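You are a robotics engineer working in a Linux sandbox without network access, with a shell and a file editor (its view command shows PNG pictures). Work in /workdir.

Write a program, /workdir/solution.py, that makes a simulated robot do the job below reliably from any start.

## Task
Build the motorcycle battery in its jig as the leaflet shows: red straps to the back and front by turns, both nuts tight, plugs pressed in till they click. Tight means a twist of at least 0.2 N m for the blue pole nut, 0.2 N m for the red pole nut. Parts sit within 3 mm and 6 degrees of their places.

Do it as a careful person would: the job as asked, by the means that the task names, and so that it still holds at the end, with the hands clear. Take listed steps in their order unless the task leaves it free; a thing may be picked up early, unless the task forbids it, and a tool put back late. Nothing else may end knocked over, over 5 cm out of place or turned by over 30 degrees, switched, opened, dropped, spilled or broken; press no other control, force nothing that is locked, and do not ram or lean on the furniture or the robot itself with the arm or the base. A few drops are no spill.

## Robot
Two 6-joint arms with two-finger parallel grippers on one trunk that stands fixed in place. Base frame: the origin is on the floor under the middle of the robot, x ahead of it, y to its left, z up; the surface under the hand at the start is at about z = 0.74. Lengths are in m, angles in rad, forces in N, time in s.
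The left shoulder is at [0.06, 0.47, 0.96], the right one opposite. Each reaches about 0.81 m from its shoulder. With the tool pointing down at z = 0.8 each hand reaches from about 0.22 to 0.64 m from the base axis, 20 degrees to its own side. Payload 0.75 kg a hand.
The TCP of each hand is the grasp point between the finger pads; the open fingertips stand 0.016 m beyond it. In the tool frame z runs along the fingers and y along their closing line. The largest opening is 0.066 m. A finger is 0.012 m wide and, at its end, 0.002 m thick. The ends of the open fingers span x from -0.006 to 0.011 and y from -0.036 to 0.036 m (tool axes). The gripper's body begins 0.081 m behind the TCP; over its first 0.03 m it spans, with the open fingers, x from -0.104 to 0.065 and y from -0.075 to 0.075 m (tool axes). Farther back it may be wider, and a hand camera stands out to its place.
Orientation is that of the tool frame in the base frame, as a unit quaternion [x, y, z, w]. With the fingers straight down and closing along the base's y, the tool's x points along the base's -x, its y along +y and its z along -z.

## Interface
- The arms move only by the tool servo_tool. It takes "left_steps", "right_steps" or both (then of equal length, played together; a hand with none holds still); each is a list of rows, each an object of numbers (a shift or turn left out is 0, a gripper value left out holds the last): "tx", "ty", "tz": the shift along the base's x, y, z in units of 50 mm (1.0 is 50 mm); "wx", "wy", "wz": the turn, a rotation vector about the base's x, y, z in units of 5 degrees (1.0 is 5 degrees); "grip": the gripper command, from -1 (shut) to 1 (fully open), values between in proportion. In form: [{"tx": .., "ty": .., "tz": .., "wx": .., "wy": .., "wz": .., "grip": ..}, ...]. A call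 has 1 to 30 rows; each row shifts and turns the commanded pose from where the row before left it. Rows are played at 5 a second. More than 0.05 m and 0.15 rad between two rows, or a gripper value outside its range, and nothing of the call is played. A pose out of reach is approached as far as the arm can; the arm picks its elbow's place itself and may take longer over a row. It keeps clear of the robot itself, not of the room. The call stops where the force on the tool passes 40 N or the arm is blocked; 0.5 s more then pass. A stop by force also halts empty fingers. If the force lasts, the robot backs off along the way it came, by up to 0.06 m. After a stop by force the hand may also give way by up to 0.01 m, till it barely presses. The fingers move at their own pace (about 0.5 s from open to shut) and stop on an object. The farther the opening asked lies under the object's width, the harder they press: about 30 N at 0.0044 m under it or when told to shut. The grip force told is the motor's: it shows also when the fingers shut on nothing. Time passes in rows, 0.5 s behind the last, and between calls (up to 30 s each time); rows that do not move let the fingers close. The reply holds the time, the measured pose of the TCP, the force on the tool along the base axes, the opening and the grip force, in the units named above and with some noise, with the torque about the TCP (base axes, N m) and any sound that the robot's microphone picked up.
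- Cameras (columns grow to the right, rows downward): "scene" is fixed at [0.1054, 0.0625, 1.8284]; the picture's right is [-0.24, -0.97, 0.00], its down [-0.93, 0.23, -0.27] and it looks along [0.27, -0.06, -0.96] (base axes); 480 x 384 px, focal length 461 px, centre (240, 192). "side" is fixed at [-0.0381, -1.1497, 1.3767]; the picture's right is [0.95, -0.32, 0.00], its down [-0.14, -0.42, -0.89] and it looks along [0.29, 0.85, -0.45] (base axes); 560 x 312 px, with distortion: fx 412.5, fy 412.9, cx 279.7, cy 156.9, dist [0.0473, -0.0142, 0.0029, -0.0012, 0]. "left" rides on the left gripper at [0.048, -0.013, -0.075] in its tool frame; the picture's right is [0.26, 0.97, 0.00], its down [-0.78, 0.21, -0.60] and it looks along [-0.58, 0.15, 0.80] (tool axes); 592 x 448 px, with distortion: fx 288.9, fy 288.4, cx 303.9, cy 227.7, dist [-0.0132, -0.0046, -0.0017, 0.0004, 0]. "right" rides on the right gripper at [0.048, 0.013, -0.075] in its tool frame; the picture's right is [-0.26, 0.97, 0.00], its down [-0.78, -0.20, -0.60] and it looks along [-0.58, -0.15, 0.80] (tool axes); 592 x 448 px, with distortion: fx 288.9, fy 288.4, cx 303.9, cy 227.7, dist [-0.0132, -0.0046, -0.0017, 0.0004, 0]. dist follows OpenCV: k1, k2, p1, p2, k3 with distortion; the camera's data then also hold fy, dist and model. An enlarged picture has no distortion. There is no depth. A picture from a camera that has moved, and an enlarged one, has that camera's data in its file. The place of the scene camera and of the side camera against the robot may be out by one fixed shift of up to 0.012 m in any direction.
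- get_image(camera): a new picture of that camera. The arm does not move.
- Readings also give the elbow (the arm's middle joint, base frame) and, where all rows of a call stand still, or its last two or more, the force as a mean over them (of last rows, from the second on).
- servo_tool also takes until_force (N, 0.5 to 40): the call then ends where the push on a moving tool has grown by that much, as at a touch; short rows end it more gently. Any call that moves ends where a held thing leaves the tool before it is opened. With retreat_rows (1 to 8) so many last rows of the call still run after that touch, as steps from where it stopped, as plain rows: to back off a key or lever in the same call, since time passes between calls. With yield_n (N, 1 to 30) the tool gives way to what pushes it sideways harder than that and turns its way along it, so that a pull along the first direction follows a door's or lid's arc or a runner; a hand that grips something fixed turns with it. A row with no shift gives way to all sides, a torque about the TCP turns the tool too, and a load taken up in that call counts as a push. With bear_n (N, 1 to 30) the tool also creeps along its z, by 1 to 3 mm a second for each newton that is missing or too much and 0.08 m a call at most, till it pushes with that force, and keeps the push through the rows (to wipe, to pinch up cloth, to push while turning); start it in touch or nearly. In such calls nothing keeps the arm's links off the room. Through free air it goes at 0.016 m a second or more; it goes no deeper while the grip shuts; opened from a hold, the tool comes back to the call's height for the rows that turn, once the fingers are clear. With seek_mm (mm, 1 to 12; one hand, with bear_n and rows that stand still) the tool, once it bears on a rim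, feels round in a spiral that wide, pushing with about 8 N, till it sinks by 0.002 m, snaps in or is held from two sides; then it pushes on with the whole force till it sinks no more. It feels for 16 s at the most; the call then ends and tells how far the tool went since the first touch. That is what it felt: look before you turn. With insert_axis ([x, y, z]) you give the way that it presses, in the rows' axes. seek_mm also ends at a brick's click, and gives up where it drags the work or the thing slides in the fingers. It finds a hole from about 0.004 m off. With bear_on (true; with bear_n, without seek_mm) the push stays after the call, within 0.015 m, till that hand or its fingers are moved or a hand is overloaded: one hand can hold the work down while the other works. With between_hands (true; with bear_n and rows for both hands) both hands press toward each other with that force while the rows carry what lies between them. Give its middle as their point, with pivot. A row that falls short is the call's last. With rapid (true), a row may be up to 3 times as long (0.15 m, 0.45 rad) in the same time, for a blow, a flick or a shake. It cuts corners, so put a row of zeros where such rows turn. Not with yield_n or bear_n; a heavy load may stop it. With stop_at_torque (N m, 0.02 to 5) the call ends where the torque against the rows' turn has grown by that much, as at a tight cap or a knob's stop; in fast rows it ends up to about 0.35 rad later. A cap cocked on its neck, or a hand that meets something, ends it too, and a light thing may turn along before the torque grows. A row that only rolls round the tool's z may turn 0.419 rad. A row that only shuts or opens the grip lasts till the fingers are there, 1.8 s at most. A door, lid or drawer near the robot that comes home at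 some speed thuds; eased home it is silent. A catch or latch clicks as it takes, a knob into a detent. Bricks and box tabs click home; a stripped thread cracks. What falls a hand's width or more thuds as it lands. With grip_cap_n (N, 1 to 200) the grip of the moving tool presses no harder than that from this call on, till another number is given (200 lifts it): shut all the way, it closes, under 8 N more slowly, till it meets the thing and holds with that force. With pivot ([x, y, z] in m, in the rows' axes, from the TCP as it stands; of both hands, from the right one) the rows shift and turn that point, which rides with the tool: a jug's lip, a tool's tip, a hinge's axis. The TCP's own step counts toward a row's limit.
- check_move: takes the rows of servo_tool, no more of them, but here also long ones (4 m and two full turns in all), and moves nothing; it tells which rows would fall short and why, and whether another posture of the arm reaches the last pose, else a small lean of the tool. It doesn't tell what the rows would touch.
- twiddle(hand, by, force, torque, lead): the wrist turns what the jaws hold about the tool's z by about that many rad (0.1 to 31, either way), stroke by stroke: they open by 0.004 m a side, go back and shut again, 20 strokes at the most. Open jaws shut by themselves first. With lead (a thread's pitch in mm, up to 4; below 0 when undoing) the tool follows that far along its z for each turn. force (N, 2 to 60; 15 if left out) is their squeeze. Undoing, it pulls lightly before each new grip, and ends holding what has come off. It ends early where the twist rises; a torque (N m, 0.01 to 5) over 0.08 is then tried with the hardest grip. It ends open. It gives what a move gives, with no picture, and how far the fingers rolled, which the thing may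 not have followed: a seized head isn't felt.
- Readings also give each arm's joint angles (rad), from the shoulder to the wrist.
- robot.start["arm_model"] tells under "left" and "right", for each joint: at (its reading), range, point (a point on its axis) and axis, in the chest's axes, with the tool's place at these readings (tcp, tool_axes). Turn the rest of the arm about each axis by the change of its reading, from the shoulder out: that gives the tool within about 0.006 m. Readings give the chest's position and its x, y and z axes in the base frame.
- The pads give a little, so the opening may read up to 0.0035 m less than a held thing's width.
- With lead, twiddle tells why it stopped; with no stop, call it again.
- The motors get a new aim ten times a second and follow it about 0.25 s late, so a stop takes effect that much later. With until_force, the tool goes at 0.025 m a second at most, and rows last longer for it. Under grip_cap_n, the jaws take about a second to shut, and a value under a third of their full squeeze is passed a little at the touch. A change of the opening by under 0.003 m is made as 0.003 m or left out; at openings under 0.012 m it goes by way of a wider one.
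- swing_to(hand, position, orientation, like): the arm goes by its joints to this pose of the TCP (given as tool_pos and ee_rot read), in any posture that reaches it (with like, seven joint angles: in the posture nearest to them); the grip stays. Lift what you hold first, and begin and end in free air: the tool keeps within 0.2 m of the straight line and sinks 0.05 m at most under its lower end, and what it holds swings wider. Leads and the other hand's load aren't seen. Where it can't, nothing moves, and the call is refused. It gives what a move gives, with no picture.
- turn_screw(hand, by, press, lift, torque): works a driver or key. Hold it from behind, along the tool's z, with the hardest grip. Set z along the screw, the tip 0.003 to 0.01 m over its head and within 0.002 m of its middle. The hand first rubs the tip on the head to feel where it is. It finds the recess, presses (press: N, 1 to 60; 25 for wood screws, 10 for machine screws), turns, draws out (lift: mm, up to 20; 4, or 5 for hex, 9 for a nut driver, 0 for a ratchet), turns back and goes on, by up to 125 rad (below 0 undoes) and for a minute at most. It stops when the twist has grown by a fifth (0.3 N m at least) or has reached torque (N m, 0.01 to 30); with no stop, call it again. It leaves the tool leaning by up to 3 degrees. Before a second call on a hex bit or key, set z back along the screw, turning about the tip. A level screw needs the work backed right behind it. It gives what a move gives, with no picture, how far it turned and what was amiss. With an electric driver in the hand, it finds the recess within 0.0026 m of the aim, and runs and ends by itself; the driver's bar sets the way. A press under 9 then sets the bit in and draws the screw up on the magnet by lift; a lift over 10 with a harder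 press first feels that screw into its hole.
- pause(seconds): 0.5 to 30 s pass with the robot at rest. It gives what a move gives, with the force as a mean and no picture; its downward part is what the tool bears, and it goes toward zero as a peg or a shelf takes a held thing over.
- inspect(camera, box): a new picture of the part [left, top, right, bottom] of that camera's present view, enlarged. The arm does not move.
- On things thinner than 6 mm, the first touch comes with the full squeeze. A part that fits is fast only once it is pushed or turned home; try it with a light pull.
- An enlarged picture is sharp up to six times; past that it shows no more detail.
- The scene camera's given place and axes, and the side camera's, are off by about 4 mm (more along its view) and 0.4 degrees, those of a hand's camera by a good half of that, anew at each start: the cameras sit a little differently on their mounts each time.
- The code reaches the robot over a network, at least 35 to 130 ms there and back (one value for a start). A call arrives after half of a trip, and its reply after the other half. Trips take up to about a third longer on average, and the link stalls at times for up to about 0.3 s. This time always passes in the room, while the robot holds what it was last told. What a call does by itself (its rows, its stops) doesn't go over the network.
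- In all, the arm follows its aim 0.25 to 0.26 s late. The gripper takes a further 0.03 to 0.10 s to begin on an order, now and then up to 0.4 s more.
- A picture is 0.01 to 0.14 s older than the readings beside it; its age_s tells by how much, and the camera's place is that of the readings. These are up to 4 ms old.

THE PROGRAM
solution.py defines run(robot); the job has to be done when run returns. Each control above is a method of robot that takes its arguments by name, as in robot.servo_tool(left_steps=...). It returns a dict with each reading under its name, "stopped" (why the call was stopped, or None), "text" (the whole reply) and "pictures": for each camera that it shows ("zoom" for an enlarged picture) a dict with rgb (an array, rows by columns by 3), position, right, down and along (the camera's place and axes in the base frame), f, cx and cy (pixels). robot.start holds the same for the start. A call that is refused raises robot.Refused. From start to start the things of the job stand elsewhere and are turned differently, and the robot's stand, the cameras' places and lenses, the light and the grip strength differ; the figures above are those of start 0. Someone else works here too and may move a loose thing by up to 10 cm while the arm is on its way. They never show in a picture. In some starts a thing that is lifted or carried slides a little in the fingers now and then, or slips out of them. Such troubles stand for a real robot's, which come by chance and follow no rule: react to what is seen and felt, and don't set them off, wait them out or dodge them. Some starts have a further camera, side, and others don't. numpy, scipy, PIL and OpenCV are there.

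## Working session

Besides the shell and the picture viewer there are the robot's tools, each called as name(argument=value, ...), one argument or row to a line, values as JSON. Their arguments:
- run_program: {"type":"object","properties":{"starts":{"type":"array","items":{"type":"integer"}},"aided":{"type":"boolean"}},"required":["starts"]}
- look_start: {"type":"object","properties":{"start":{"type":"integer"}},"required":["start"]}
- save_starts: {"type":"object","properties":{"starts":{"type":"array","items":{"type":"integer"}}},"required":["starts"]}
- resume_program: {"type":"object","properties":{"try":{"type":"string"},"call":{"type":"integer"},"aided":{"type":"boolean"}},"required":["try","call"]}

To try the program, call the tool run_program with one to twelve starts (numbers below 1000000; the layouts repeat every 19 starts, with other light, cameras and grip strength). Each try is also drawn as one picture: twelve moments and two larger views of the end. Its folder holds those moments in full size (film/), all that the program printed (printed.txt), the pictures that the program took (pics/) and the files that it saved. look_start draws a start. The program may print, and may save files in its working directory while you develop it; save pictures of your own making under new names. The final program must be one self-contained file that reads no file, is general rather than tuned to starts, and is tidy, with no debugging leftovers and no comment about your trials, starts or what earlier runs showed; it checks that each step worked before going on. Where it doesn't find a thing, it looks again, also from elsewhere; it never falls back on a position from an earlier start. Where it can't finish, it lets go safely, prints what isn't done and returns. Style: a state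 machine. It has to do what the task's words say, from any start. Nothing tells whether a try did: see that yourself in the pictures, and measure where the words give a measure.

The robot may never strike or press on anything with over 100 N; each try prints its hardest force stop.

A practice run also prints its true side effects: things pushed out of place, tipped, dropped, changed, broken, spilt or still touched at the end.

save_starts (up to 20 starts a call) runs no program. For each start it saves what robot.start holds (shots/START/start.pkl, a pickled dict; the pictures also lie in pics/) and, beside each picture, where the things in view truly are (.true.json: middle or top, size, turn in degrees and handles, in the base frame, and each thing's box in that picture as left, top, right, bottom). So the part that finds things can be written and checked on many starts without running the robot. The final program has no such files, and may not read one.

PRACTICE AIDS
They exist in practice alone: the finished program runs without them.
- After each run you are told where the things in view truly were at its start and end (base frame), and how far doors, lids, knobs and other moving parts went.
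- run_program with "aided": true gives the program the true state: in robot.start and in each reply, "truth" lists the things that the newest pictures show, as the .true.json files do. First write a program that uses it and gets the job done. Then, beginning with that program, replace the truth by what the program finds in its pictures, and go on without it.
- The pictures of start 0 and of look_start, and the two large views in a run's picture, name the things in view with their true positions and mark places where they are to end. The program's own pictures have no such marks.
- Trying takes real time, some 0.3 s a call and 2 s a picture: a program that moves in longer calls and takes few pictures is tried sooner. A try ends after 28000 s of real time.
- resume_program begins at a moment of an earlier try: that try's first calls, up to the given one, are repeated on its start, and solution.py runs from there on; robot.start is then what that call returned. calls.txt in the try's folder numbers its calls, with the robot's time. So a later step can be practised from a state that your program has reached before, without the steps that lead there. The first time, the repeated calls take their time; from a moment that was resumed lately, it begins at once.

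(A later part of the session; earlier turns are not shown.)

run_program(
  starts=[0,1,16],
  aided=true,
)

```text
start 0: the program ran to its end; ended at 309 s after 220 calls; force stops 0; side effects: mb group is still touched; picture: runs/015_start0/film.png
truly, at the start (base frame, m): minus end group middle [0.39, 0.302, 0.816], turned -90.0 degrees; small plate group middle [0.39, 0.41, 0.8], turned -90.0 degrees; small plate group middle [0.39, 0.23, 0.8], turned -90.0 degrees; small plate group middle [0.39, 0.338, 0.8], turned -90.0 degrees; small plate group middle [0.39, 0.266, 0.8], turned -90.0 degrees; plus end group middle [0.39, 0.374, 0.816], turned 90.0 degrees; small battery cover middle [0.424, -0.155, 0.758], turned -174.0 degrees; post seal middle [0.257, 0.112, 0.744], turned -129.0 degrees; terminal bush middle [0.246, -0.205, 0.744], turned 84.0 degrees; post seal middle [0.337, -0.44, 0.744], turned 69.0 degrees; terminal bush middle [0.519, 0.029, 0.744], turned -179.0 degrees; blue pole nut middle [0.377, -0.248, 0.747], turned 30.0 degrees; red pole nut middle [0.306, -0.234, 0.747], turned -73.0 degrees; filler plug middle [0.294, -0.313, 0.759], turned -90.0 degrees; filler plug middle [0.33, -0.313, 0.759], turned -90.0 degrees; filler plug middle [0.366, -0.313, 0.759], turned -90.0 degrees
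truly, at the end (base frame, m): minus end group middle [0.41, 0.097, 0.822], turned -90.0 degrees; small plate group middle [0.411, 0.051, 0.806], turned -90.0 degrees; small plate group middle [0.41, 0.005, 0.806], turned -90.0 degrees; small plate group middle [0.41, 0.075, 0.806], turned 90.0 degrees; small plate group middle [0.41, 0.029, 0.806], turned 90.0 degrees; plus end group middle [0.231, 0.42, 0.993], turned -180.0 degrees; small battery cover middle [0.424, -0.155, 0.758], turned -174.0 degrees; post seal middle [0.257, 0.112, 0.744], turned -129.0 degrees; terminal bush middle [0.246, -0.205, 0.744], turned 84.0 degrees; post seal middle [0.337, -0.44, 0.744], turned 69.0 degrees; terminal bush middle [0.519, 0.029, 0.744], turned -179.0 degrees; blue pole nut middle [0.377, -0.248, 0.747], turned 30.0 degrees; red pole nut middle [0.306, -0.234, 0.747], turned -73.0 degrees; filler plug middle [0.294, -0.313, 0.759], turned -90.0 degrees; filler plug middle [0.33, -0.313, 0.759], turned -90.0 degrees; filler plug middle [0.366, -0.313, 0.759], turned -90.0 degrees
left fingers [(0.94, array([ 48.4, -11.7, -74.9])), (0.95, array([ 48.4, -11.6, -74.9])), (0.94, array([ 48.4, -11.6, -74.9]))]
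left rms [0.41 0.48 0.21 1.12 2.05 0.99] err [-19.9  -4.5   8.3  77.7  30.5 -46.6   0.    0.4  -2.6  -7.4  -5.8  -0.    7.3   4.9  -0.   -0.9  -0.1   0.7   2.1   0.1  -2.6  -1.3   0.7]
0 lean 0 cost 1.7
seated [-0.3  0.7  2.6 -0.6 -0.3 -0.2] [ 0.4 -0.5 -1.7]
2 lean 15 cost 1.8
seated [ 0.5 -0.7  2.7 -0.6 -0.2  0.1] [0.  1.8 2.9]
4 lean 20 cost 2.2
seated [ 0.  -0.7  5.7 -0.7 -0.2 -0.2] [ 0.1 -0.6 -1.5]
1 lean 5 cost 1.8
seated [ 0.  -0.9  2.4 -0.5 -0.3 -0. ] [-1.1  2.7  2.2]
3 lean 15 cost 2.2
seated [-0.6 -1.   2.5 -0.5 -0.1 -0.2] [0.9 0.8 1.1]
5 lean 25 cost 3.1
blocked [ 1.7 -0.5 97.4 -0.1 -0.7 -0. ]

start 1: the program ran to its end; ended at 283 s after 203 calls; force stops 0; side effects: none; picture: runs/015_start1/film.png
truly, at the start (base frame, m): minus end group middle [0.39, 0.402, 0.816], turned -90.0 degrees; small plate group middle [0.39, 0.51, 0.8], turned -90.0 degrees; small plate group middle [0.39, 0.33, 0.8], turned -90.0 degrees; small plate group middle [0.39, 0.438, 0.8], turned -90.0 degrees; small plate group middle [0.39, 0.366, 0.8], turned -90.0 degrees; plus end group middle [0.39, 0.474, 0.816], turned 90.0 degrees; small battery cover middle [0.44, -0.093, 0.758], turned 110.0 degrees; post seal middle [0.463, -0.219, 0.744], turned -83.0 degrees; terminal bush middle [0.35, -0.344, 0.744], turned 19.0 degrees; post seal middle [0.238, -0.145, 0.744], turned -172.0 degrees; terminal bush middle [0.31, 0.114, 0.744], turned -156.0 degrees; blue pole nut middle [0.338, -0.092, 0.747], turned -84.0 degrees; red pole nut middle [0.24, -0.031, 0.747], turned -63.0 degrees; filler plug middle [0.294, -0.213, 0.759], turned -90.0 degrees; filler plug middle [0.33, -0.213, 0.759], turned -90.0 degrees; filler plug middle [0.366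, -0.213, 0.759], turned -90.0 degrees
truly, at the end (base frame, m): minus end group middle [0.412, 0.196, 0.822], turned -90.0 degrees; small plate group middle [0.412, 0.15, 0.806], turned -90.0 degrees; small plate group middle [0.411, 0.104, 0.806], turned -90.0 degrees; small plate group middle [0.411, 0.174, 0.806], turned 90.0 degrees; small plate group middle [0.41, 0.128, 0.806], turned 90.0 degrees; plus end group middle [0.41, 0.081, 0.822], turned 90.0 degrees; small battery cover middle [0.44, -0.093, 0.758], turned 110.0 degrees; post seal middle [0.463, -0.219, 0.744], turned -83.0 degrees; terminal bush middle [0.35, -0.344, 0.744], turned 19.0 degrees; post seal middle [0.238, -0.145, 0.744], turned -172.0 degrees; terminal bush middle [0.31, 0.114, 0.744], turned -156.0 degrees; blue pole nut middle [0.338, -0.092, 0.747], turned -84.0 degrees; red pole nut middle [0.24, -0.031, 0.747], turned -63.0 degrees; filler plug middle [0.294, -0.213, 0.759], turned -90.0 degrees; filler plug middle [0.33, -0.213, 0.759], turned -90.0 degrees; filler plug middle [0.366, -0.213, 0.759], turned -90.0 degrees
left fingers [(0.96, array([ 49.2, -12.7, -76.7])), (0.9, array([ 49.2, -12.6, -76.7])), (0.97, array([ 49.2, -12.6, -76.8]))]
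left rms [1.02 0.8  1.03 3.3  4.71 1.09] err [ 13.4  -4.2  -3.6 -24.2  22.6 -80.3   0.    0.5   0.9  12.1   9.3   0.    5.1   0.7   1.8  -0.5   0.6   0.7  -0.2   1.2   4.2   3.4   1.3]
0 lean 0 cost 1.7
seated [ 0.9 -0.2  1.7 -0.1 -0.3  0.1] [-2.1  3.2 13. ]
2 lean 0 cost 1.7
seated [ 0.8 -0.   1.  -0.2 -0.2 -0.3] [-2.3  1.9 11.8]
4 lean 5 cost 1.6
seated [ 0.7 -1.4  1.7 -0.5 -0.5 -0.2] [ 0.4  0.2 -0.2]
1 lean 5 cost 1.6
seated [0.1 0.8 1.8 0.2 0.  0.1] [-6.6  6.5 16.8]
3 lean 0 cost 1.7
seated [ 0.1 -0.4  1.9 -0.3 -0.4 -0.5] [-0.5  0.7  8.5]
5 lean 5 cost 1.7
seated [ 0.1 -0.1  1.3 -0.1 -0.5 -0.2] [-0.5  1.   1.7]

start 16: the program ran to its end; ended at 103 s after 52 calls; force stops 0; side effects: mb group on the floor; picture: runs/015_start16/film.png
truly, at the start (base frame, m): minus end group middle [0.49, 0.302, 0.816], turned -90.0 degrees; small plate group middle [0.49, 0.41, 0.8], turned -90.0 degrees; small plate group middle [0.49, 0.23, 0.8], turned -90.0 degrees; small plate group middle [0.49, 0.338, 0.8], turned -90.0 degrees; small plate group middle [0.49, 0.266, 0.8], turned -90.0 degrees; plus end group middle [0.49, 0.374, 0.816], turned 90.0 degrees; small battery cover middle [0.621, -0.268, 0.758], turned -39.0 degrees; post seal middle [0.329, -0.329, 0.744], turned 55.0 degrees; terminal bush middle [0.316, -0.223, 0.744], turned 68.0 degrees; post seal middle [0.626, -0.423, 0.744], turned 2.0 degrees; terminal bush middle [0.627, -0.054, 0.744], turned -59.0 degrees; blue pole nut middle [0.463, -0.185, 0.747], turned -40.0 degrees; red pole nut middle [0.536, -0.143, 0.747], turned -82.0 degrees; filler plug middle [0.394, -0.313, 0.759], turned -90.0 degrees; filler plug middle [0.43, -0.313, 0.759], turned -90.0 degrees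; filler plug middle [0.358, -0.224, 0.749], turned 12.0 degrees
truly, at the end (base frame, m): minus end group middle [0.172, 0.09, 0.119], turned -176.0 degrees; small plate group middle [0.49, 0.41, 0.8], turned -90.0 degrees; small plate group middle [0.49, 0.23, 0.8], turned -90.0 degrees; small plate group middle [0.49, 0.338, 0.8], turned -90.0 degrees; small plate group middle [0.49, 0.266, 0.8], turned -90.0 degrees; plus end group middle [0.49, 0.374, 0.816], turned 90.0 degrees; small battery cover middle [0.621, -0.268, 0.758], turned -39.0 degrees; post seal middle [0.329, -0.329, 0.744], turned 55.0 degrees; terminal bush middle [0.316, -0.223, 0.744], turned 68.0 degrees; post seal middle [0.626, -0.423, 0.744], turned 2.0 degrees; terminal bush middle [0.627, -0.054, 0.744], turned -59.0 degrees; blue pole nut middle [0.463, -0.185, 0.747], turned -40.0 degrees; red pole nut middle [0.536, -0.143, 0.747], turned -82.0 degrees; filler plug middle [0.394, -0.313, 0.759], turned -90.0 degrees; filler plug middle [0.43, -0.313, 0.759], turned -90.0 degrees; filler plug middle [0.358, -0.224, 0.749], turned 12.0 degrees
left fingers [(0.88, array([ 44.8, -10.7, -73.2])), (0.98, array([ 44.9, -10.6, -73.2])), (0.95, array([ 44.8, -10.6, -73.2]))]
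left rms [0.93 0.54 0.52 1.67 3.46 1.8 ] err [ 24.4  -3.1   3.3 -58.5 -14.6  45.5   0.    0.5  -0.5   6.    4.8  -0.   -0.2  -0.5   1.4  -0.9   0.3  -2.1   1.6   3.    2.   -3.2  -0.7]
0 lean 25 cost 2.7
blocked [-0.1  0.2 95.6 -0.4 -0.4 -0. ]
```

```bash
cd /workdir; tail -n 32 runs/015_start16/log.txt | cut -c1-330; echo; tail -n 24 runs/015_start0/log.txt | cut -c1-300; cat > dev/fs.py <<'EOF'
import sys,cv2,numpy as np
# fs.py cols scale run:idx,idx run:idx..
n=int(sys.argv[1]); k=float(sys.argv[2]); T=[]
for a in sys.argv[3:]:
    run,idx=a.split(':')
    for i in idx.split(','):
        rng=range(int(i.split('-')[0]),int(i.split('-')[-1])+1)
        for j in rng:
            im=cv2.imread('/workdir/runs/%s/f%03d.jpg'%(run,j))
            if im is not None: T.append(cv2.resize(im,(int(592*k),int(448*k)),interpolation=cv2.INTER_AREA))
while len(T)%n: T.append(T[0]*0)
cv2.imwrite('/workdir/pics/s.png',np.vstack([np.hstack(T[i:i+n]) for i in range(0,len(T),n)]))
EOF
python3 dev/fs.py 4 0.75 015_start16:1-6 015_start0:31-36
```

```text
31 78.7 servo_tool left {'rows': 3, 'sum': [2.1, -0.3, -20.2, 0.1, 0.2, -0.4], 'g': []} | pos [0.4937, 0.3073, 0.8831] q [0.159, 0.433, 0.0, 1.651, 0.557, 1.058, -1.691] F [-0.2, -0.2, 0.9] T [0.03, 0.04, -0.03] open 0.0660 gf 0.1 stop None | 
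32 80.1 servo_tool left {'rows': 4, 'sum': [0.8, -0.3, -13.8, -0.1, -0.2, 0.1], 'g': []} | pos [0.4951, 0.3063, 0.8701] q [0.159, 0.456, 0.0, 1.665, 0.574, 1.021, -1.721] F [0.2, 0.7, 0.2] T [0.0, 0.04, -0.01] open 0.0660 gf 0.2 stop None | 
33 81.5 servo_tool left {'rows': 1, 'sum': [0, 0, 0, 0, 0, 0], 'g': [-1.0]} | pos [0.4949, 0.3062, 0.8697] q [0.159, 0.456, 0.0, 1.665, 0.576, 1.021, -1.724] F [-0.3, -0.3, 4.1] T [0.09, -0.11, 0.0] open 0.0510 gf 33.1 stop None | 
34 83.1 servo_tool left {'rows': 5, 'sum': [2.6, -1.1, 53.6, -0.4, -1.8, -0.6], 'g': []} | pos [0.4938, 0.306, 0.9049] q [0.161, 0.403, 0.0, 1.62, 0.543, 1.114, -1.658] F [0.3, 0.1, -5.1] T [0.01, -0.07, -0.04] open 0.0510 gf 33.1 stop None | 
35 84.9 servo_tool left {'rows': 6, 'sum': [-8.0, 1.0, 139.3, 0.0, 0.1, -1.2], 'g': []} | pos [0.4921, 0.3056, 1.046] q [0.161, 0.29, 0.0, 1.309, 0.485, 1.494, -1.463] F [0.8, -1.0, -3.6] T [-0.03, -0.02, 0.01] open 0.0510 gf 33.3 stop None | 
36 inspect {'camera': 'left', 'box': [101, 0, 509, 309]}
# 002 inspect_hold cell0 0.55 [ 0.4 -1.3 -0.4] [-0.4  0.1  0.4]
# hold [ 0.3 -0.3 -0.5 -0.2  0.2  0.7]
37 87.3 servo_tool left {'rows': 9, 'sum': [18.4, -201.5, -6.9, 0.7, 1.1, -1.0], 'g': []} | pos [0.5117, 0.102, 1.0476] q [0.545, 0.749, 0.0, 0.531, 0.414, 1.627, -1.007] F [-4.1, 2.7, -4.2] T [-0.01, -0.03, 0.03] open 0.0510 gf 33.2 stop None | 
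38 88.9 servo_tool left {'rows': 5, 'sum': [1.8, 2.0, -61.2, -0.3, 0.6, 1.4], 'g': []} | pos [0.511, 0.1038, 0.9706] q [0.543, 0.696, 0.0, 0.885, 0.424, 1.375, -1.094] F [5.7, -4.0, -1.3] T [0.01, 0.01, 0.0] open 0.0510 gf 33.5 stop None | 
39 inspect {'camera': 'left', 'box': [103, 0, 510, 308]}
# 003 inspect_hold cell0 0.52 [-0.1  0.8 -0.2] [ 0.6  0.1 -0. ]
# hold [ 0.2  0.5 -0.7  0.3  0.3  0.7]
40 inspect {'camera': 'left', 'box': [170, 0, 536, 277]}
# 004 run cell0 0.74 [ 0.2  0.4 -0.2] [ 0.1 -0.   0. ]
41 90.6 servo_tool left {'rows': 4, 'sum': [-0.1, 1.3, 4.9, -1.5, -1.5, 0.0], 'g': []} | pos [0.5117, 0.1071, 0.9744] q [0.534, 0.661, 0.0, 0.939, 0.436, 1.33, -1.122] F [5.1, -2.6, -3.0] T [0.05, 0.04, 0.01] open 0.0510 gf 33.3 stop None | 
42 91.5 servo_tool left {'rows': 2, 'sum': [-0.2, -4.7, 5.0, -0.6, -0.7, -0.3], 'g': []} | pos [0.5127, 0.1045, 0.9787] q [0.536, 0.653, 0.0, 0.946, 0.445, 1.311, -1.126] F [5.8, -2.4, -1.9] T [0.09, 0.05, -0.01] open 0.0510 gf 32.7 stop None | 
43 92.5 servo_tool left {'rows': 2, 'sum': [-3.6, 1.8, -16.2, 1.4, 1.9, -0.2], 'g': []} | pos [0.5094, 0.1054, 0.9742] q [0.538, 0.651, 0.0, 0.958, 0.443, 1.316, -1.126] F [1.7, -1.2, -2.4] T [-0.04, 0.01, 0.02] open 0.0510 gf 33.2 stop None | 
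44 93.4 servo_tool left {'rows': 2, 'sum': [2.6, -1.1, 2.7, -0.4, -0.7, 0.2], 'g': []} | pos [0.5092, 0.1055, 0.9742] q [0.538, 0.651, 0.0, 0.958, 0.442, 1.316, -1.126] F [-1.5, 0.6, -4.3] T [0.0, 0.05, -0.01] open 0.0510 gf 33.0 stop None | 
45 94.4 servo_tool left {'rows': 2, 'sum': [1.0, -0.5, 1.3, -0.2, -0.4, -0.2], 'g': []} | pos [0.5103, 0.1049, 0.9752] q [0.538, 0.651, 0.0, 0.956, 0.442, 1.312, -1.126] F [-0.8, 1.3, -4.4] T [0.01, 0.04, -0.01] open 0.0510 gf 33.7 stop None | 
46 95.3 servo_tool left {'rows': 2, 'sum': [-0.8, 0.6, 0.2, 0.2, 0.2, -0.2], 'g': []} | pos [0.5101, 0.1047, 0.9757] q [0.538, 0.651, 0.0, 0.955, 0.442, 1.314, -1.129] F [0.2, 0.7, -3.2] T [-0.01, -0.02, 0.04] open 0.0510 gf 33.6 stop None | 
47 96.3 servo_tool left {'rows': 2, 'sum': [2.4, 3.1, 0.2, 0.1, 0.1, 0.6], 'g': []} | pos [0.5114, 0.1061, 0.9761] q [0.536, 0.651, 0.0, 0.955, 0.442, 1.314, -1.131] F [2.6, -1.5, -3.3] T [0.03, 0.08, -0.01] open 0.0510 gf 32.7 stop None | 
# aligned False [  1.    0.6 103.4  -0.3  -0.4  -0.1]
48 inspect {'camera': 'left', 'box': [104, 0, 511, 308]}
# 005 inspect_hold cell0 0.54 [ 0.  -0.6  0.2] [-0.4  0.  -0.1]
# hold [ 0.2 -0.  -0.5 -0.1  0.3  0.6]
49 98.4 servo_tool left {'rows': 7, 'sum': [-2.8, -3.3, -16.8, 0.2, 0.8, -0.2], 'g': []} | pos [0.5104, 0.1056, 0.9681] q [0.539, 0.651, 0.0, 0.979, 0.44, 1.292, -1.134] F [1.9, -0.6, -1.6] T [0.04, 0.06, 0.01] open 0.0510 gf 33.3 stop None | 
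# entered [-0.1  0.2 95.6 -0.4 -0.4 -0. ]
50 inspect {'camera': 'left', 'box': [104, 0, 511, 308]}
# 006 inspect_hold cell0 0.55 [-0.  -0.2  0.1] [-0.2  0.  -0. ]
51 99.9 servo_tool left {'rows': 4, 'sum': [-2.2, 2.7, 84.4, 0.2, -0.9, -0.8], 'g': []} | pos [0.5087, 0.1071, 1.0506] q [0.539, 0.675, 0.0, 0.658, 0.417, 1.557, -1.028] F [-4.7, 2.5, -4.9] T [0.01, 0.0, 0.0] open 0.0507 gf 32.3 stop None | 
52 103.2 servo_tool left {'rows': 15, 'sum': [-261.6, 310.2, -24.6, 22.5, 25.8, 88.6], 'g': []} | pos [0.2502, 0.4138, 1.0385] q [0.236, -0.532, 0.0, 2.14, 0.052, 1.539, 0.204] F [1.1, 0.1, 0.2] T [0.0, 0.05, 0.0] open 0.0000 gf 20.2 stop stopped in row 14 (left hand): the held thing left the tool; the commanded pose is now the 

205 292.1 servo_tool left {'rows': 15, 'sum': [18.9, -401.7, 3.5, -3.8, -2.6, 1.6], 'g': []} | pos [0.4078, -0.0216, 1.0378] q [0.894, 0.703, 0.0, 0.628, 0.188, 1.447, -0.641] F [-3.8, 5.1, -5.0] T [-0.02, 0.0, -0.05] open 0.0509 gf 29.6 stop None | 
206 293.7 servo_tool left {'rows': 5, 'sum': [0.9, 1.1, -53.2, -0.8, -0.2, -0.7], 'g': []} | pos [0.411, -0.0188, 0.9678] q [0.883, 0.672, 0.0, 0.918, 0.211, 1.21, -0.703] F [4.4, -5.1, -2.9] T [0.07, 0.03, -0.02] open 0.0509 gf 29.8 stop None | 
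207 inspect {'camera': 'left', 'box': [98, 0, 516, 316]}
# 033 inspect_hold cell5 0.53 [-0.   0.2  0. ] [ 0.   0.1 -0.2]
# hold [-0.1  0.2  0.1 -0.2 -0.4  0. ]
208 get_image {'camera': 'left'}
# 034 run cell5 0.00 [0. 0. 0.] [0. 0. 0.]
209 295.2 servo_tool left {'rows': 3, 'sum': [-4.2, -2.0, -0.7, -0.8, -0.7, -0.6], 'g': []} | pos [0.4069, -0.0201, 0.968] q [0.888, 0.646, 0.0, 0.97, 0.216, 1.161, -0.719] F [5.0, -5.0, -2.1] T [0.04, -0.04, 0.0] open 0.0509 gf 30.5 stop None | 
210 296.2 servo_tool left {'rows': 2, 'sum': [-0.0, -0.0, -10.7, 0.9, 0.7, -0.0], 'g': []} | pos [0.4062, -0.0201, 0.9673] q [0.89, 0.646, 0.0, 0.972, 0.218, 1.162, -0.717] F [2.8, -3.7, -2.1] T [0.05, 0.01, -0.05] open 0.0509 gf 30.1 stop None | 
211 297.2 servo_tool left {'rows': 2, 'sum': [0.5, 0.4, -0.2, 0.2, -0.2, -0.2], 'g': []} | pos [0.4056, -0.0196, 0.9653] q [0.89, 0.644, 0.0, 0.979, 0.218, 1.159, -0.726] F [0.8, -3.2, -2.4] T [0.0, 0.0, -0.01] open 0.0509 gf 30.5 stop None | 
212 298.2 servo_tool left {'rows': 2, 'sum': [3.8, 1.9, 1.3, -0.2, -0.0, 0.6], 'g': []} | pos [0.4061, -0.0191, 0.9654] q [0.89, 0.644, 0.0, 0.979, 0.213, 1.159, -0.723] F [-1.9, 0.1, -3.9] T [-0.04, -0.02, -0.02] open 0.0509 gf 29.8 stop None | 
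213 299.2 servo_tool left {'rows': 2, 'sum': [0.4, -0.6, 1.4, -0.3, 0.1, 0.2], 'g': []} | pos [0.4064, -0.019, 0.9686] q [0.888, 0.644, 0.0, 0.969, 0.215, 1.169, -0.717] F [-1.7, 2.9, -3.9] T [-0.02, -0.07, 0.02] open 0.0509 gf 30.3 stop None | 
214 300.2 servo_tool left {'rows': 2, 'sum': [-0.4, 0.2, -3.7, 0.2, 0.2, -0.1], 'g': []} | pos [0.4075, -0.019, 0.9689] q [0.887, 0.644, 0.0, 0.969, 0.216, 1.166, -0.717] F [0.3, -0.8, -2.4] T [0.08, 0.02, 0.0] open 0.0509 gf 29.9 stop None | 
215 301.2 servo_tool left {'rows': 2, 'sum': [-3.0, -2.3, -1.6, 0.1, 0.0, -0.4], 'g': []} | pos [0.408, -0.0193, 0.9693] q [0.887, 0.644, 0.0, 0.969, 0.216, 1.162, -0.717] F [1.3, -0.7, -2.1] T [0.1, 0.04, -0.01] open 0.0509 gf 29.8 stop None | 
# aligned False [  1.7   0.  105.1  -0.4  -0.4   0.2]
216 inspect {'camera': 'left', 'box': [98, 0, 516, 316]}
# 035 inspect_hold cell5 0.54 [0.3 0.8 0.1] [ 0.4 -0.1  0.1]
# hold [-0.3 -0.6  0.2 -0.6 -0.3  0.1]
217 303.4 servo_tool left {'rows': 7, 'sum': [-0.8, -1.0, -15.1, 0.4, 0.3, -0.3], 'g': []} | pos [0.4071, -0.0206, 0.9615] q [0.89, 0.648, 0.0, 0.99, 0.218, 1.138, -0.73] F [0.9, 0.0, -1.4] T [0.09, 0.0, -0.03] open 0.0509 gf 30.6 stop None | 
# entered [ 1.7 -0.5 97.4 -0.1 -0.7 -0. ]
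218 inspect {'camera': 'left', 'box': [98, 0, 516, 316]}
# 036 inspect_hold cell5 0.52 [-0.3 -0.5 -0. ] [-0.3  0.2 -0.2]
219 305.0 servo_tool left {'rows': 4, 'sum': [2.2, 0.2, 86.0, -0.8, -0.7, 1.2], 'g': []} | pos [0.4088, -0.0221, 1.0402] q [0.89, 0.675, 0.0, 0.681, 0.197, 1.398, -0.654] F [-4.3, 4.0, -4.6] T [-0.06, 0.04, -0.01] open 0.0509 gf 29.9 stop None | 
220 309.0 servo_tool left {'rows': 17, 'sum': [-157.0, 448.4, -14.3, 16.6, 18.9, 89.6], 'g': []} | pos [0.2509, 0.4229, 1.0393] q [0.332, -0.565, 0.0, 2.159, -0.087, 1.515, 0.358] F [0.7, -1.0, -2.1] T [-0.04, -0.15, -0.01] open 0.0509 gf 30.2 stop None | 
```

View /workdir/pics/s.png

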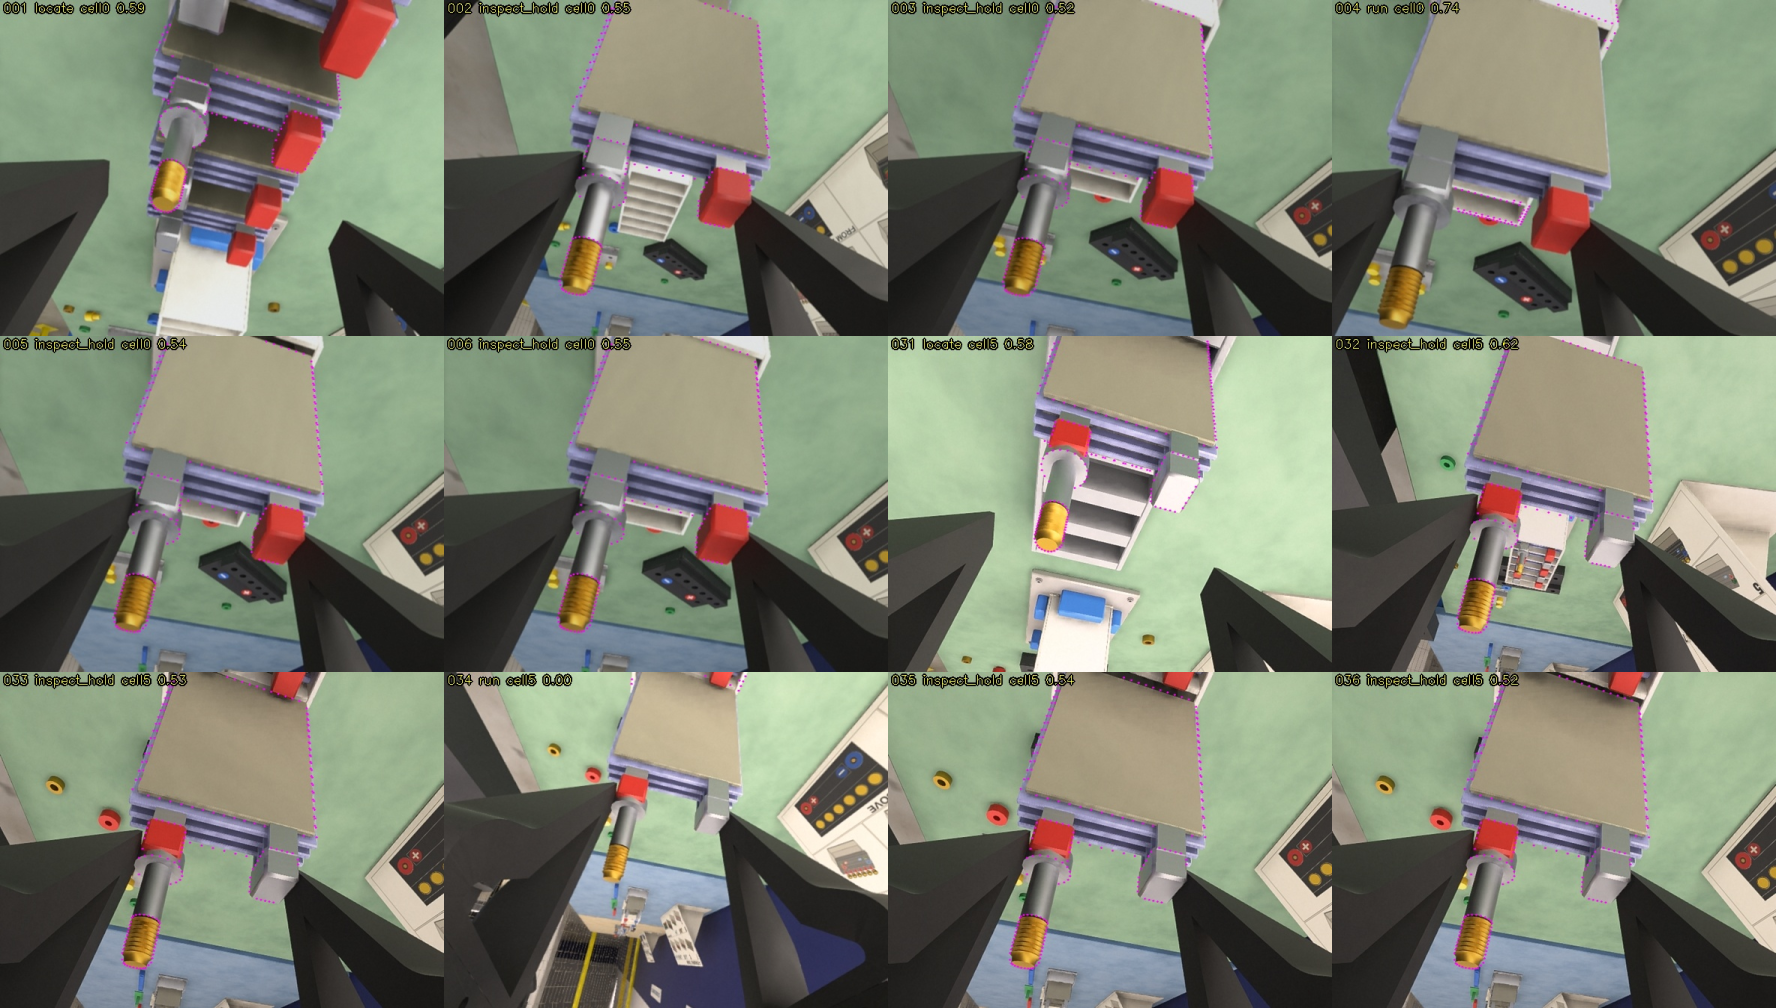

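```bash
cd /workdir; for r in 015_start1 015_start0; do grep '^#' runs/$r/log.txt | grep -v inspect_hold | cut -c1-100 | paste - - - | cut -c1-220 | sed 's/  */ /g'; done; python3 dev/fs.py 4 0.75 015_start1:1-6,16,17
```

```text
# 001 locate cell0 0.45 [ 1.2 1.2 -0.2] [ 0.1 -0.1 0.3]	# hold [ 0.7 -0.3 -0.4 -0.3 -0.2 -0.4]	# hold [ 0.6 -0.2 -0.4 -0.2 -0.1 -0.5]
# 004 run cell0 0.48 [0.4 0.6 0.1] [ 0.1 -0.1 -0. ]	# aligned False [ 0.9 0.3 102.6 0.1 -0.2 -0. ]	# hold [ 0.6 -0.2 -0.4 -0.2 -0.1 -0.5]
# entered [ 0.3 0.2 89.9 0.1 -0. 0.4]	# low [ 0.1 0.2 3.6 -0. -0.1 0.2]	# 006 locate cell0 0.31 [0.7 0.7 0.6] [-0. -0.2 0.3]
# 007 locate cell2 0.47 [ 1.8 1.4 -0.7] [ 0.2 -0.2 0.4]	# hold [ 1. -0.8 -0.7 -0.7 -0.7 -0.1]	# hold [ 0.9 -0.8 -0.7 -0.7 -0.7 -0.2]
# 010 run cell2 0.65 [0.3 0.1 0.3] [ 0. -0.1 -0. ]	# aligned False [ -1.1 0.3 102. 0.2 0.1 -0.1]	# hold [ 0.8 -0.8 -0.9 -0.7 -0.6 -0.6]
# entered [ 0.7 0. 90.3 -0. -0.1 -0.2]	# low [ 0.5 0.5 4.6 -0.1 -0.1 -0.3]	# 012 locate cell2 0.26 [0.5 0.4 0.2] [-0. -0. 0.8]
# 013 locate cell4 0.44 [ 1.6 -1.3 -0.4] [-0.1 -0.1 -1. ]	# hold [ 0.9 0.1 -0.9 0.4 -0.3 0.2]	# hold [ 0.7 0.4 -1.1 0.8 -0.2 0.8]
# 016 run cell4 0.70 [ 0.3 -1.4 0.1] [-0.1 -0. -0. ]	# aligned True [ 0.1 -0.1 102.9 -0.1 -0.1 -0.1]	# hold [ 0.7 0.4 -1.1 0.9 -0.2 0.8]
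# entered [ 0.7 -0.1 92.3 -0.3 -0.3 0.1]	# low [-0.1 -0.9 10.9 -0.5 -0.4 -0. ]	# 018 locate cell4 0.25 [ 1.2 -2.9 0.5] [-0. -0. 0.1]
# 019 locate cell1 0.51 [ 1.6 -1.6 -0.3] [-0.1 0.1 -0.8]	# hold [ 0.5 -0.4 -0.8 0.3 -0.2 0.6]	# hold [ 0.3 -0.4 -0.9 0.3 -0. 0.7]
# 022 run cell1 0.77 [0.6 0. 0.2] [ 0. -0.1 -0. ]	# aligned True [ 0.1 -0.1 101.8 -0. -0. 0.1]	# hold [ 0.5 -0.6 -0.9 0.2 -0.2 0.7]
# entered [-0.5 0.7 85.2 0.3 0.2 0.1]	# low [-0.7 1.2 2.1 0.4 0.3 0.1]	# 024 locate cell1 0.41 [-0.1 -3.8 -0. ] [-0. 0. 0.1]
# 025 locate cell3 0.46 [ 0.9 1.5 -0.6] [ 0.1 -0.1 0.4]	# hold [ 0.3 -0.7 0.7 -0.3 -0.3 -0.3]	# hold [ 0.2 -0.8 0.9 -0.3 -0.3 -0.4]
# 028 run cell3 0.58 [ 0.4 -1.3 -0.4] [-0.1 -0. 0. ]	# aligned False [ -0. -0.6 103.4 0.2 0.2 -0.1]	# hold [ 0. -0.9 0.7 -0.3 -0.2 -0.9]
# entered [-0.9 0.2 88.7 0.1 0. -0.6]	# low [-0.2 -0.3 8. -0.4 -0.4 -0.6]	# 030 locate cell3 0.47 [ 0.5 -2.5 0.1] [-0.1 0. -0. ]
# 031 locate cell5 0.53 [ 1.7 -1.8 -0.3] [-0.2 0.1 -0.4]	# hold [-1.6 -0.3 0.9 -0.5 0.4 0.1]	# hold [-1.6 -0.3 0.8 -0.5 0.5 0.3]
# 034 run cell5 0.68 [-0.1 -1.7 0.1] [-0.2 0. -0. ]	# aligned True [ -0.2 0.2 103.1 0.1 -0. 0.2]	# hold [-1.8 -0.7 0.7 -0.8 0.5 0.3]
# entered [-0.4 -0. 89.2 0.1 -0.3 -0.1]	# low [ 1.5 -0.4 9.9 -0.3 -0.5 -0.1]	# 036 locate cell5 0.51 [-0.4 -2. 0.6] [ 0.2 -0.1 0.5]
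# 001 locate cell0 0.49 [ 0. 1.7 -0.8] [0.4 0.2 0.4]	# hold [ 1.1 -2.1 0.7 -0.7 -0.4 -0.5]	# hold [ 0.8 -1.9 0.8 -0.6 -0.2 -0.5]
# 004 run cell0 0.71 [-0.2 0.7 0.1] [ 0.1 0. -0. ]	# aligned True [ 0.2 -0.3 103.2 -0.1 -0.1 0.3]	# hold [ 0.7 -1.7 0.8 -0.5 -0.2 -0.6]
# entered [-1.3 1.6 88.1 -0. 0.2 -0.1]	# low [-0.4 0.9 9. -0.3 -0.6 -0.1]	# 006 locate cell0 0.42 [-0.1 1. 0.8] [-0.1 -0.2 0.3]
# 007 locate cell2 0.45 [ 0.8 -0.6 -0. ] [ 0. 0.2 -0. ]	# hold [ 0.3 0.6 0.5 0.2 -0.1 0. ]	# hold [ 0.4 0.7 0.4 0.3 -0.2 0.1]
# 010 run cell2 0.81 [ 0.1 -0.4 0.2] [-0.1 -0. 0. ]	# aligned False [ -1.1 1.5 102.3 0.1 0. -0.1]	# hold [ 0.6 0.6 0.3 0.3 -0.3 0.3]
# entered [ 0.8 -0.1 92.7 -0.3 -0.4 0.5]	# low [ 0.3 -0.1 7.8 -0.2 -0.3 0.2]	# 012 locate cell2 0.27 [ 0.9 -3.1 0.3] [-0.1 -0. -0. ]
# 013 locate cell4 0.53 [ 0.4 -0.6 -0.3] [-0.1 -0. -0.2]	# hold [-0.5 0.2 0.1 0.1 0.3 0.5]	# hold [-0.6 0.7 -0.3 0.6 0.5 0.3]
# 016 run cell4 0.69 [-0.1 -0.5 0.1] [-0. 0. -0.]	# aligned True [ 0.1 -0.2 103.6 -0.2 -0. 0.2]	# hold [-0.7 0.7 -0.4 0.6 0.6 0.3]
# entered [-0.7 0.4 90.3 -0.3 0.1 0.1]	# low [-0.2 -0.7 13.2 -0.5 -0.5 -0. ]	# 018 locate cell4 0.28 [ 1.1 -1.8 0.4] [ 0.1 -0.1 -0.1]
# 019 locate cell1 0.41 [ 0.2 1.3 -0.6] [0.3 0.1 0.2]	# hold [ 0. 0.4 -0.4 0. -0.2 -0.7]	# hold [ 0.1 0.5 -0.4 0.1 -0.3 -0.5]
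# 022 run cell1 0.66 [ 0. 0.1 -0.1] [ 0. -0. 0.]	# aligned False [ 1.5 -3. 104.3 -0.8 -0.4 -0. ]	# hold [ 0.1 0.3 -0.5 -0.1 -0.3 -0.5]
# entered [ 0.9 -0.6 94.5 -0.3 -0.4 0.1]	# low [ 0.7 -0.9 10.1 -0.3 -0.4 0.1]	# 024 locate cell1 0.50 [ 0.9 -1.3 0.3] [0. 0. 0.5]
# 025 locate cell3 0.46 [-0. 1.6 -1.1] [ 0.3 0.1 -0.1]	# hold [-0.9 1.6 -1. 0.1 0.3 -0.1]	# hold [-0.9 1.6 -1. 0.2 0.3 -0. ]
# 028 run cell3 0.76 [0.1 0. 0. ] [-0. -0. 0.]	# aligned True [ -0.1 0.2 102.4 -0. -0. 0. ]	# hold [-0.9 1.3 -1.2 -0.1 0.3 -0. ]
# entered [ 0. -0.7 93.2 0.1 -0.2 -0.1]	# low [-0.4 -0.7 10.2 -0.3 -0.3 0.2]	# 030 locate cell3 0.43 [ 0.6 -1.3 0.3] [ 0. -0. 0.5]
# 031 locate cell5 0.58 [ 0.2 -1.1 -0.5] [ 0. 0.3 -0.2]	# hold [-0.1 0.4 0.1 -0.2 -0.3 0.2]	# hold [-0.1 0.2 0.1 -0.2 -0.4 0. ]
# 034 run cell5 0.00 [0. 0. 0.] [0. 0. 0.]	# aligned False [ 1.7 0. 105.1 -0.4 -0.4 0.2]	# hold [-0.3 -0.6 0.2 -0.6 -0.3 0.1]
# entered [ 1.7 -0.5 97.4 -0.1 -0.7 -0. ]		
```

View /workdir/pics/s.png

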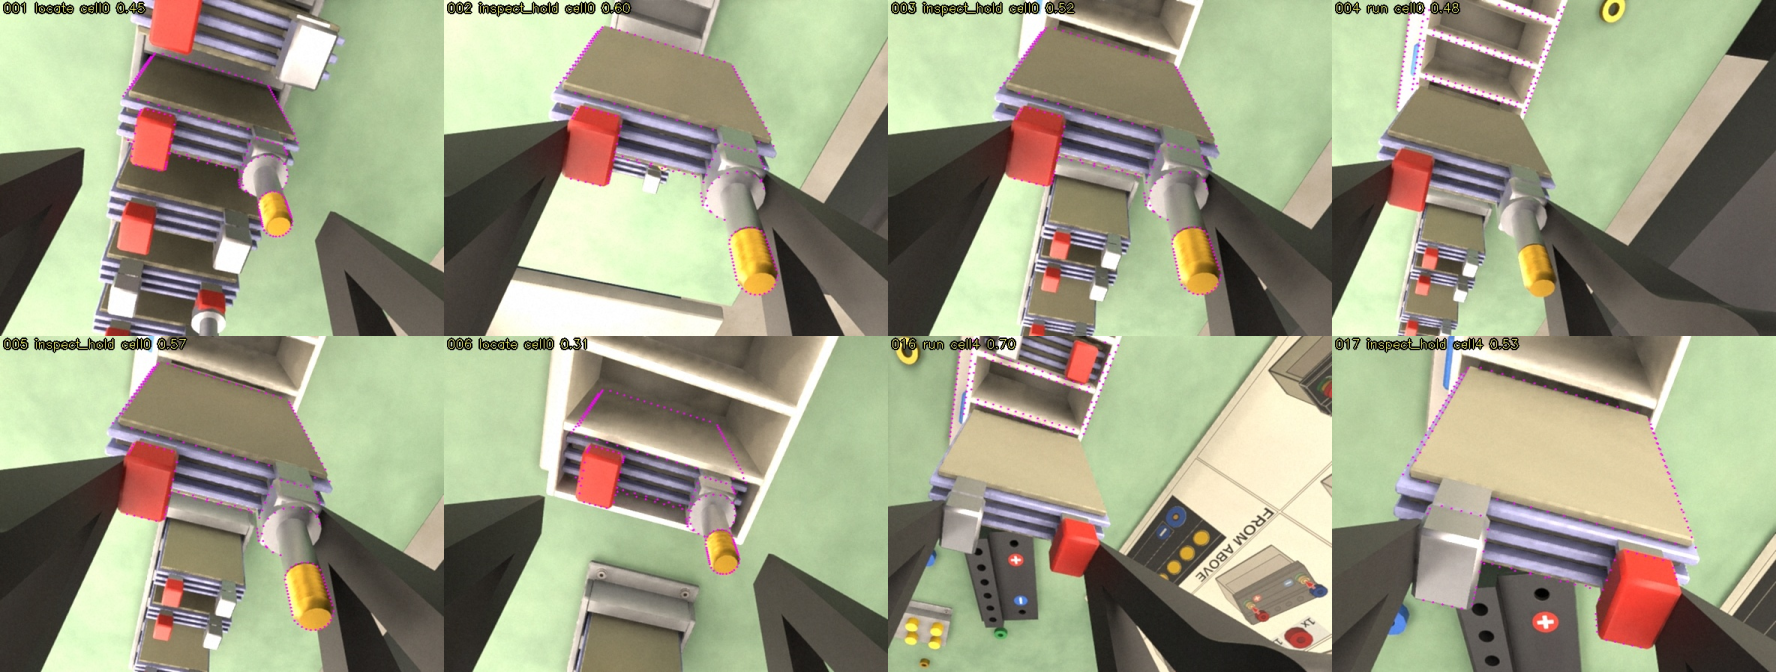

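```bash
cd /workdir; grep -B9 'aligned False' runs/015_start0/log.txt | grep -v '^[0-9]* inspect' | head -32 | sed -E "s/servo_tool left //; s/'g': \[\]//; s/T \[.*//; s/'rows'/r/" | cut -c1-210
```

```text
# 010 run cell2 0.81 [ 0.1 -0.4  0.2] [-0.1 -0.   0. ]
73 120.5 {r: 6, 'sum': [-5.4, 0.5, -8.2, -0.3, -0.1, -0.6], } | pos [0.4085, 0.0472, 0.9606] q [0.841, 0.546, 0.0, 1.127, 0.115, 1.257, -0.738] F [3.3, -4.3, -0.6] 
74 121.5 {r: 2, 'sum': [0.9, -0.1, 7.0, -0.3, -0.5, 0.0], } | pos [0.4078, 0.0482, 0.9612] q [0.841, 0.545, 0.0, 1.127, 0.113, 1.262, -0.74] F [2.2, -1.9, -3.5] 
75 122.5 {r: 2, 'sum': [1.2, -1.4, 5.9, -0.6, -0.5, 0.1], } | pos [0.4087, 0.0479, 0.9657] q [0.841, 0.545, 0.0, 1.114, 0.112, 1.272, -0.74] F [0.6, -0.9, -3.5] 
76 123.5 {r: 2, 'sum': [0.4, -2.4, 2.5, -0.6, -0.1, 0.2], } | pos [0.4099, 0.0467, 0.9683] q [0.841, 0.543, 0.0, 1.108, 0.112, 1.271, -0.733] F [-0.5, 0.0, -3.7] 
77 124.5 {r: 2, 'sum': [-0.3, -0.9, -13.2, 1.0, 0.9, -0.3], } | pos [0.4103, 0.0459, 0.9686] q [0.841, 0.543, 0.0, 1.108, 0.112, 1.267, -0.731] F [-1.8, 2.2, -2.8] 
78 125.5 {r: 2, 'sum': [-2.8, 2.2, -4.8, 0.8, 0.6, -0.3], } | pos [0.4092, 0.0468, 0.967] q [0.843, 0.543, 0.0, 1.114, 0.112, 1.267, -0.737] F [1.0, -0.6, -1.9] 
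79 126.5 {r: 2, 'sum': [1.4, -1.6, 3.4, -0.4, -0.3, 0.2], } | pos [0.4085, 0.0473, 0.9667] q [0.843, 0.543, 0.0, 1.112, 0.112, 1.272, -0.737] F [-2.0, 2.7, -3.3] 
# aligned False [ -1.1   1.5 102.3   0.1   0.   -0.1]
--
# 022 run cell1 0.66 [ 0.   0.1 -0.1] [ 0. -0.  0.]
141 207.2 {r: 3, 'sum': [-5.1, 0.5, -0.9, -1.0, -1.1, -0.8], } | pos [0.4106, 0.0671, 0.9652] q [0.864, 0.586, 0.0, 1.026, -0.023, 1.436, -0.674] F [4.1, -4.3, -2.7] 
142 208.2 {r: 2, 'sum': [-0.6, -0.3, 3.6, -0.1, -0.2, 0.1], } | pos [0.4092, 0.0672, 0.9658] q [0.866, 0.586, 0.0, 1.026, -0.023, 1.44, -0.674] F [1.2, -1.5, -3.7] 
143 209.2 {r: 2, 'sum': [0.6, -0.4, 2.5, -0.2, -0.3, 0.1], } | pos [0.4093, 0.0674, 0.9675] q [0.866, 0.585, 0.0, 1.025, -0.026, 1.443, -0.674] F [2.8, -2.0, -3.9] 
144 210.2 {r: 2, 'sum': [0.4, -1.9, 1.0, -0.6, -0.1, 0.1], } | pos [0.4093, 0.0668, 0.9683] q [0.866, 0.583, 0.0, 1.023, -0.024, 1.442, -0.672] F [0.4, 0.1, -3.9] 
145 211.1 {r: 2, 'sum': [0.3, -0.3, 0.4, -0.1, -0.1, -0.0], } | pos [0.4094, 0.0666, 0.9688] q [0.866, 0.583, 0.0, 1.023, -0.024, 1.442, -0.672] F [0.5, -1.2, -2.9] 
146 212.1 {r: 2, 'sum': [0.1, -0.1, 0.0, -0.0, -0.0, -0.0], } | pos [0.4093, 0.0663, 0.9693] q [0.866, 0.581, 0.0, 1.021, -0.024, 1.442, -0.672] F [0.7, -0.6, -4.2] 
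147 213.1 {r: 2, 'sum': [3.0, 1.6, -12.4, 1.0, 0.8, 0.4], } | pos [0.4107, 0.0652, 0.9697] q [0.866, 0.581, 0.0, 1.021, -0.021, 1.431, -0.674] F [1.0, -0.5, -2.4] 
# aligned False [  1.5  -3.  104.3  -0.8  -0.4  -0. ]
--
208 get_image {'camera': 'left'}
# 034 run cell5 0.00 [0. 0. 0.] [0. 0. 0.]
209 295.2 {r: 3, 'sum': [-4.2, -2.0, -0.7, -0.8, -0.7, -0.6], } | pos [0.4069, -0.0201, 0.968] q [0.888, 0.646, 0.0, 0.97, 0.216, 1.161, -0.719] F [5.0, -5.0, -2.1] 
210 296.2 {r: 2, 'sum': [-0.0, -0.0, -10.7, 0.9, 0.7, -0.0], } | pos [0.4062, -0.0201, 0.9673] q [0.89, 0.646, 0.0, 0.972, 0.218, 1.162, -0.717] F [2.8, -3.7, -2.1] 
211 297.2 {r: 2, 'sum': [0.5, 0.4, -0.2, 0.2, -0.2, -0.2], } | pos [0.4056, -0.0196, 0.9653] q [0.89, 0.644, 0.0, 0.979, 0.218, 1.159, -0.726] F [0.8, -3.2, -2.4] 
212 298.2 {r: 2, 'sum': [3.8, 1.9, 1.3, -0.2, -0.0, 0.6], } | pos [0.4061, -0.0191, 0.9654] q [0.89, 0.644, 0.0, 0.979, 0.213, 1.159, -0.723] F [-1.9, 0.1, -3.9] 
213 299.2 {r: 2, 'sum': [0.4, -0.6, 1.4, -0.3, 0.1, 0.2], } | pos [0.4064, -0.019, 0.9686] q [0.888, 0.644, 0.0, 0.969, 0.215, 1.169, -0.717] F [-1.7, 2.9, -3.9] 
214 300.2 {r: 2, 'sum': [-0.4, 0.2, -3.7, 0.2, 0.2, -0.1], } | pos [0.4075, -0.019, 0.9689] q [0.887, 0.644, 0.0, 0.969, 0.216, 1.166, -0.717] F [0.3, -0.8, -2.4] 
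215 301.2 {r: 2, 'sum': [-3.0, -2.3, -1.6, 0.1, 0.0, -0.4], } | pos [0.408, -0.0193, 0.9693] q [0.887, 0.644, 0.0, 0.969, 0.216, 1.162, -0.717] F [1.3, -0.7, -2.1] 
# aligned False [  1.7   0.  105.1  -0.4  -0.4   0.2]
```

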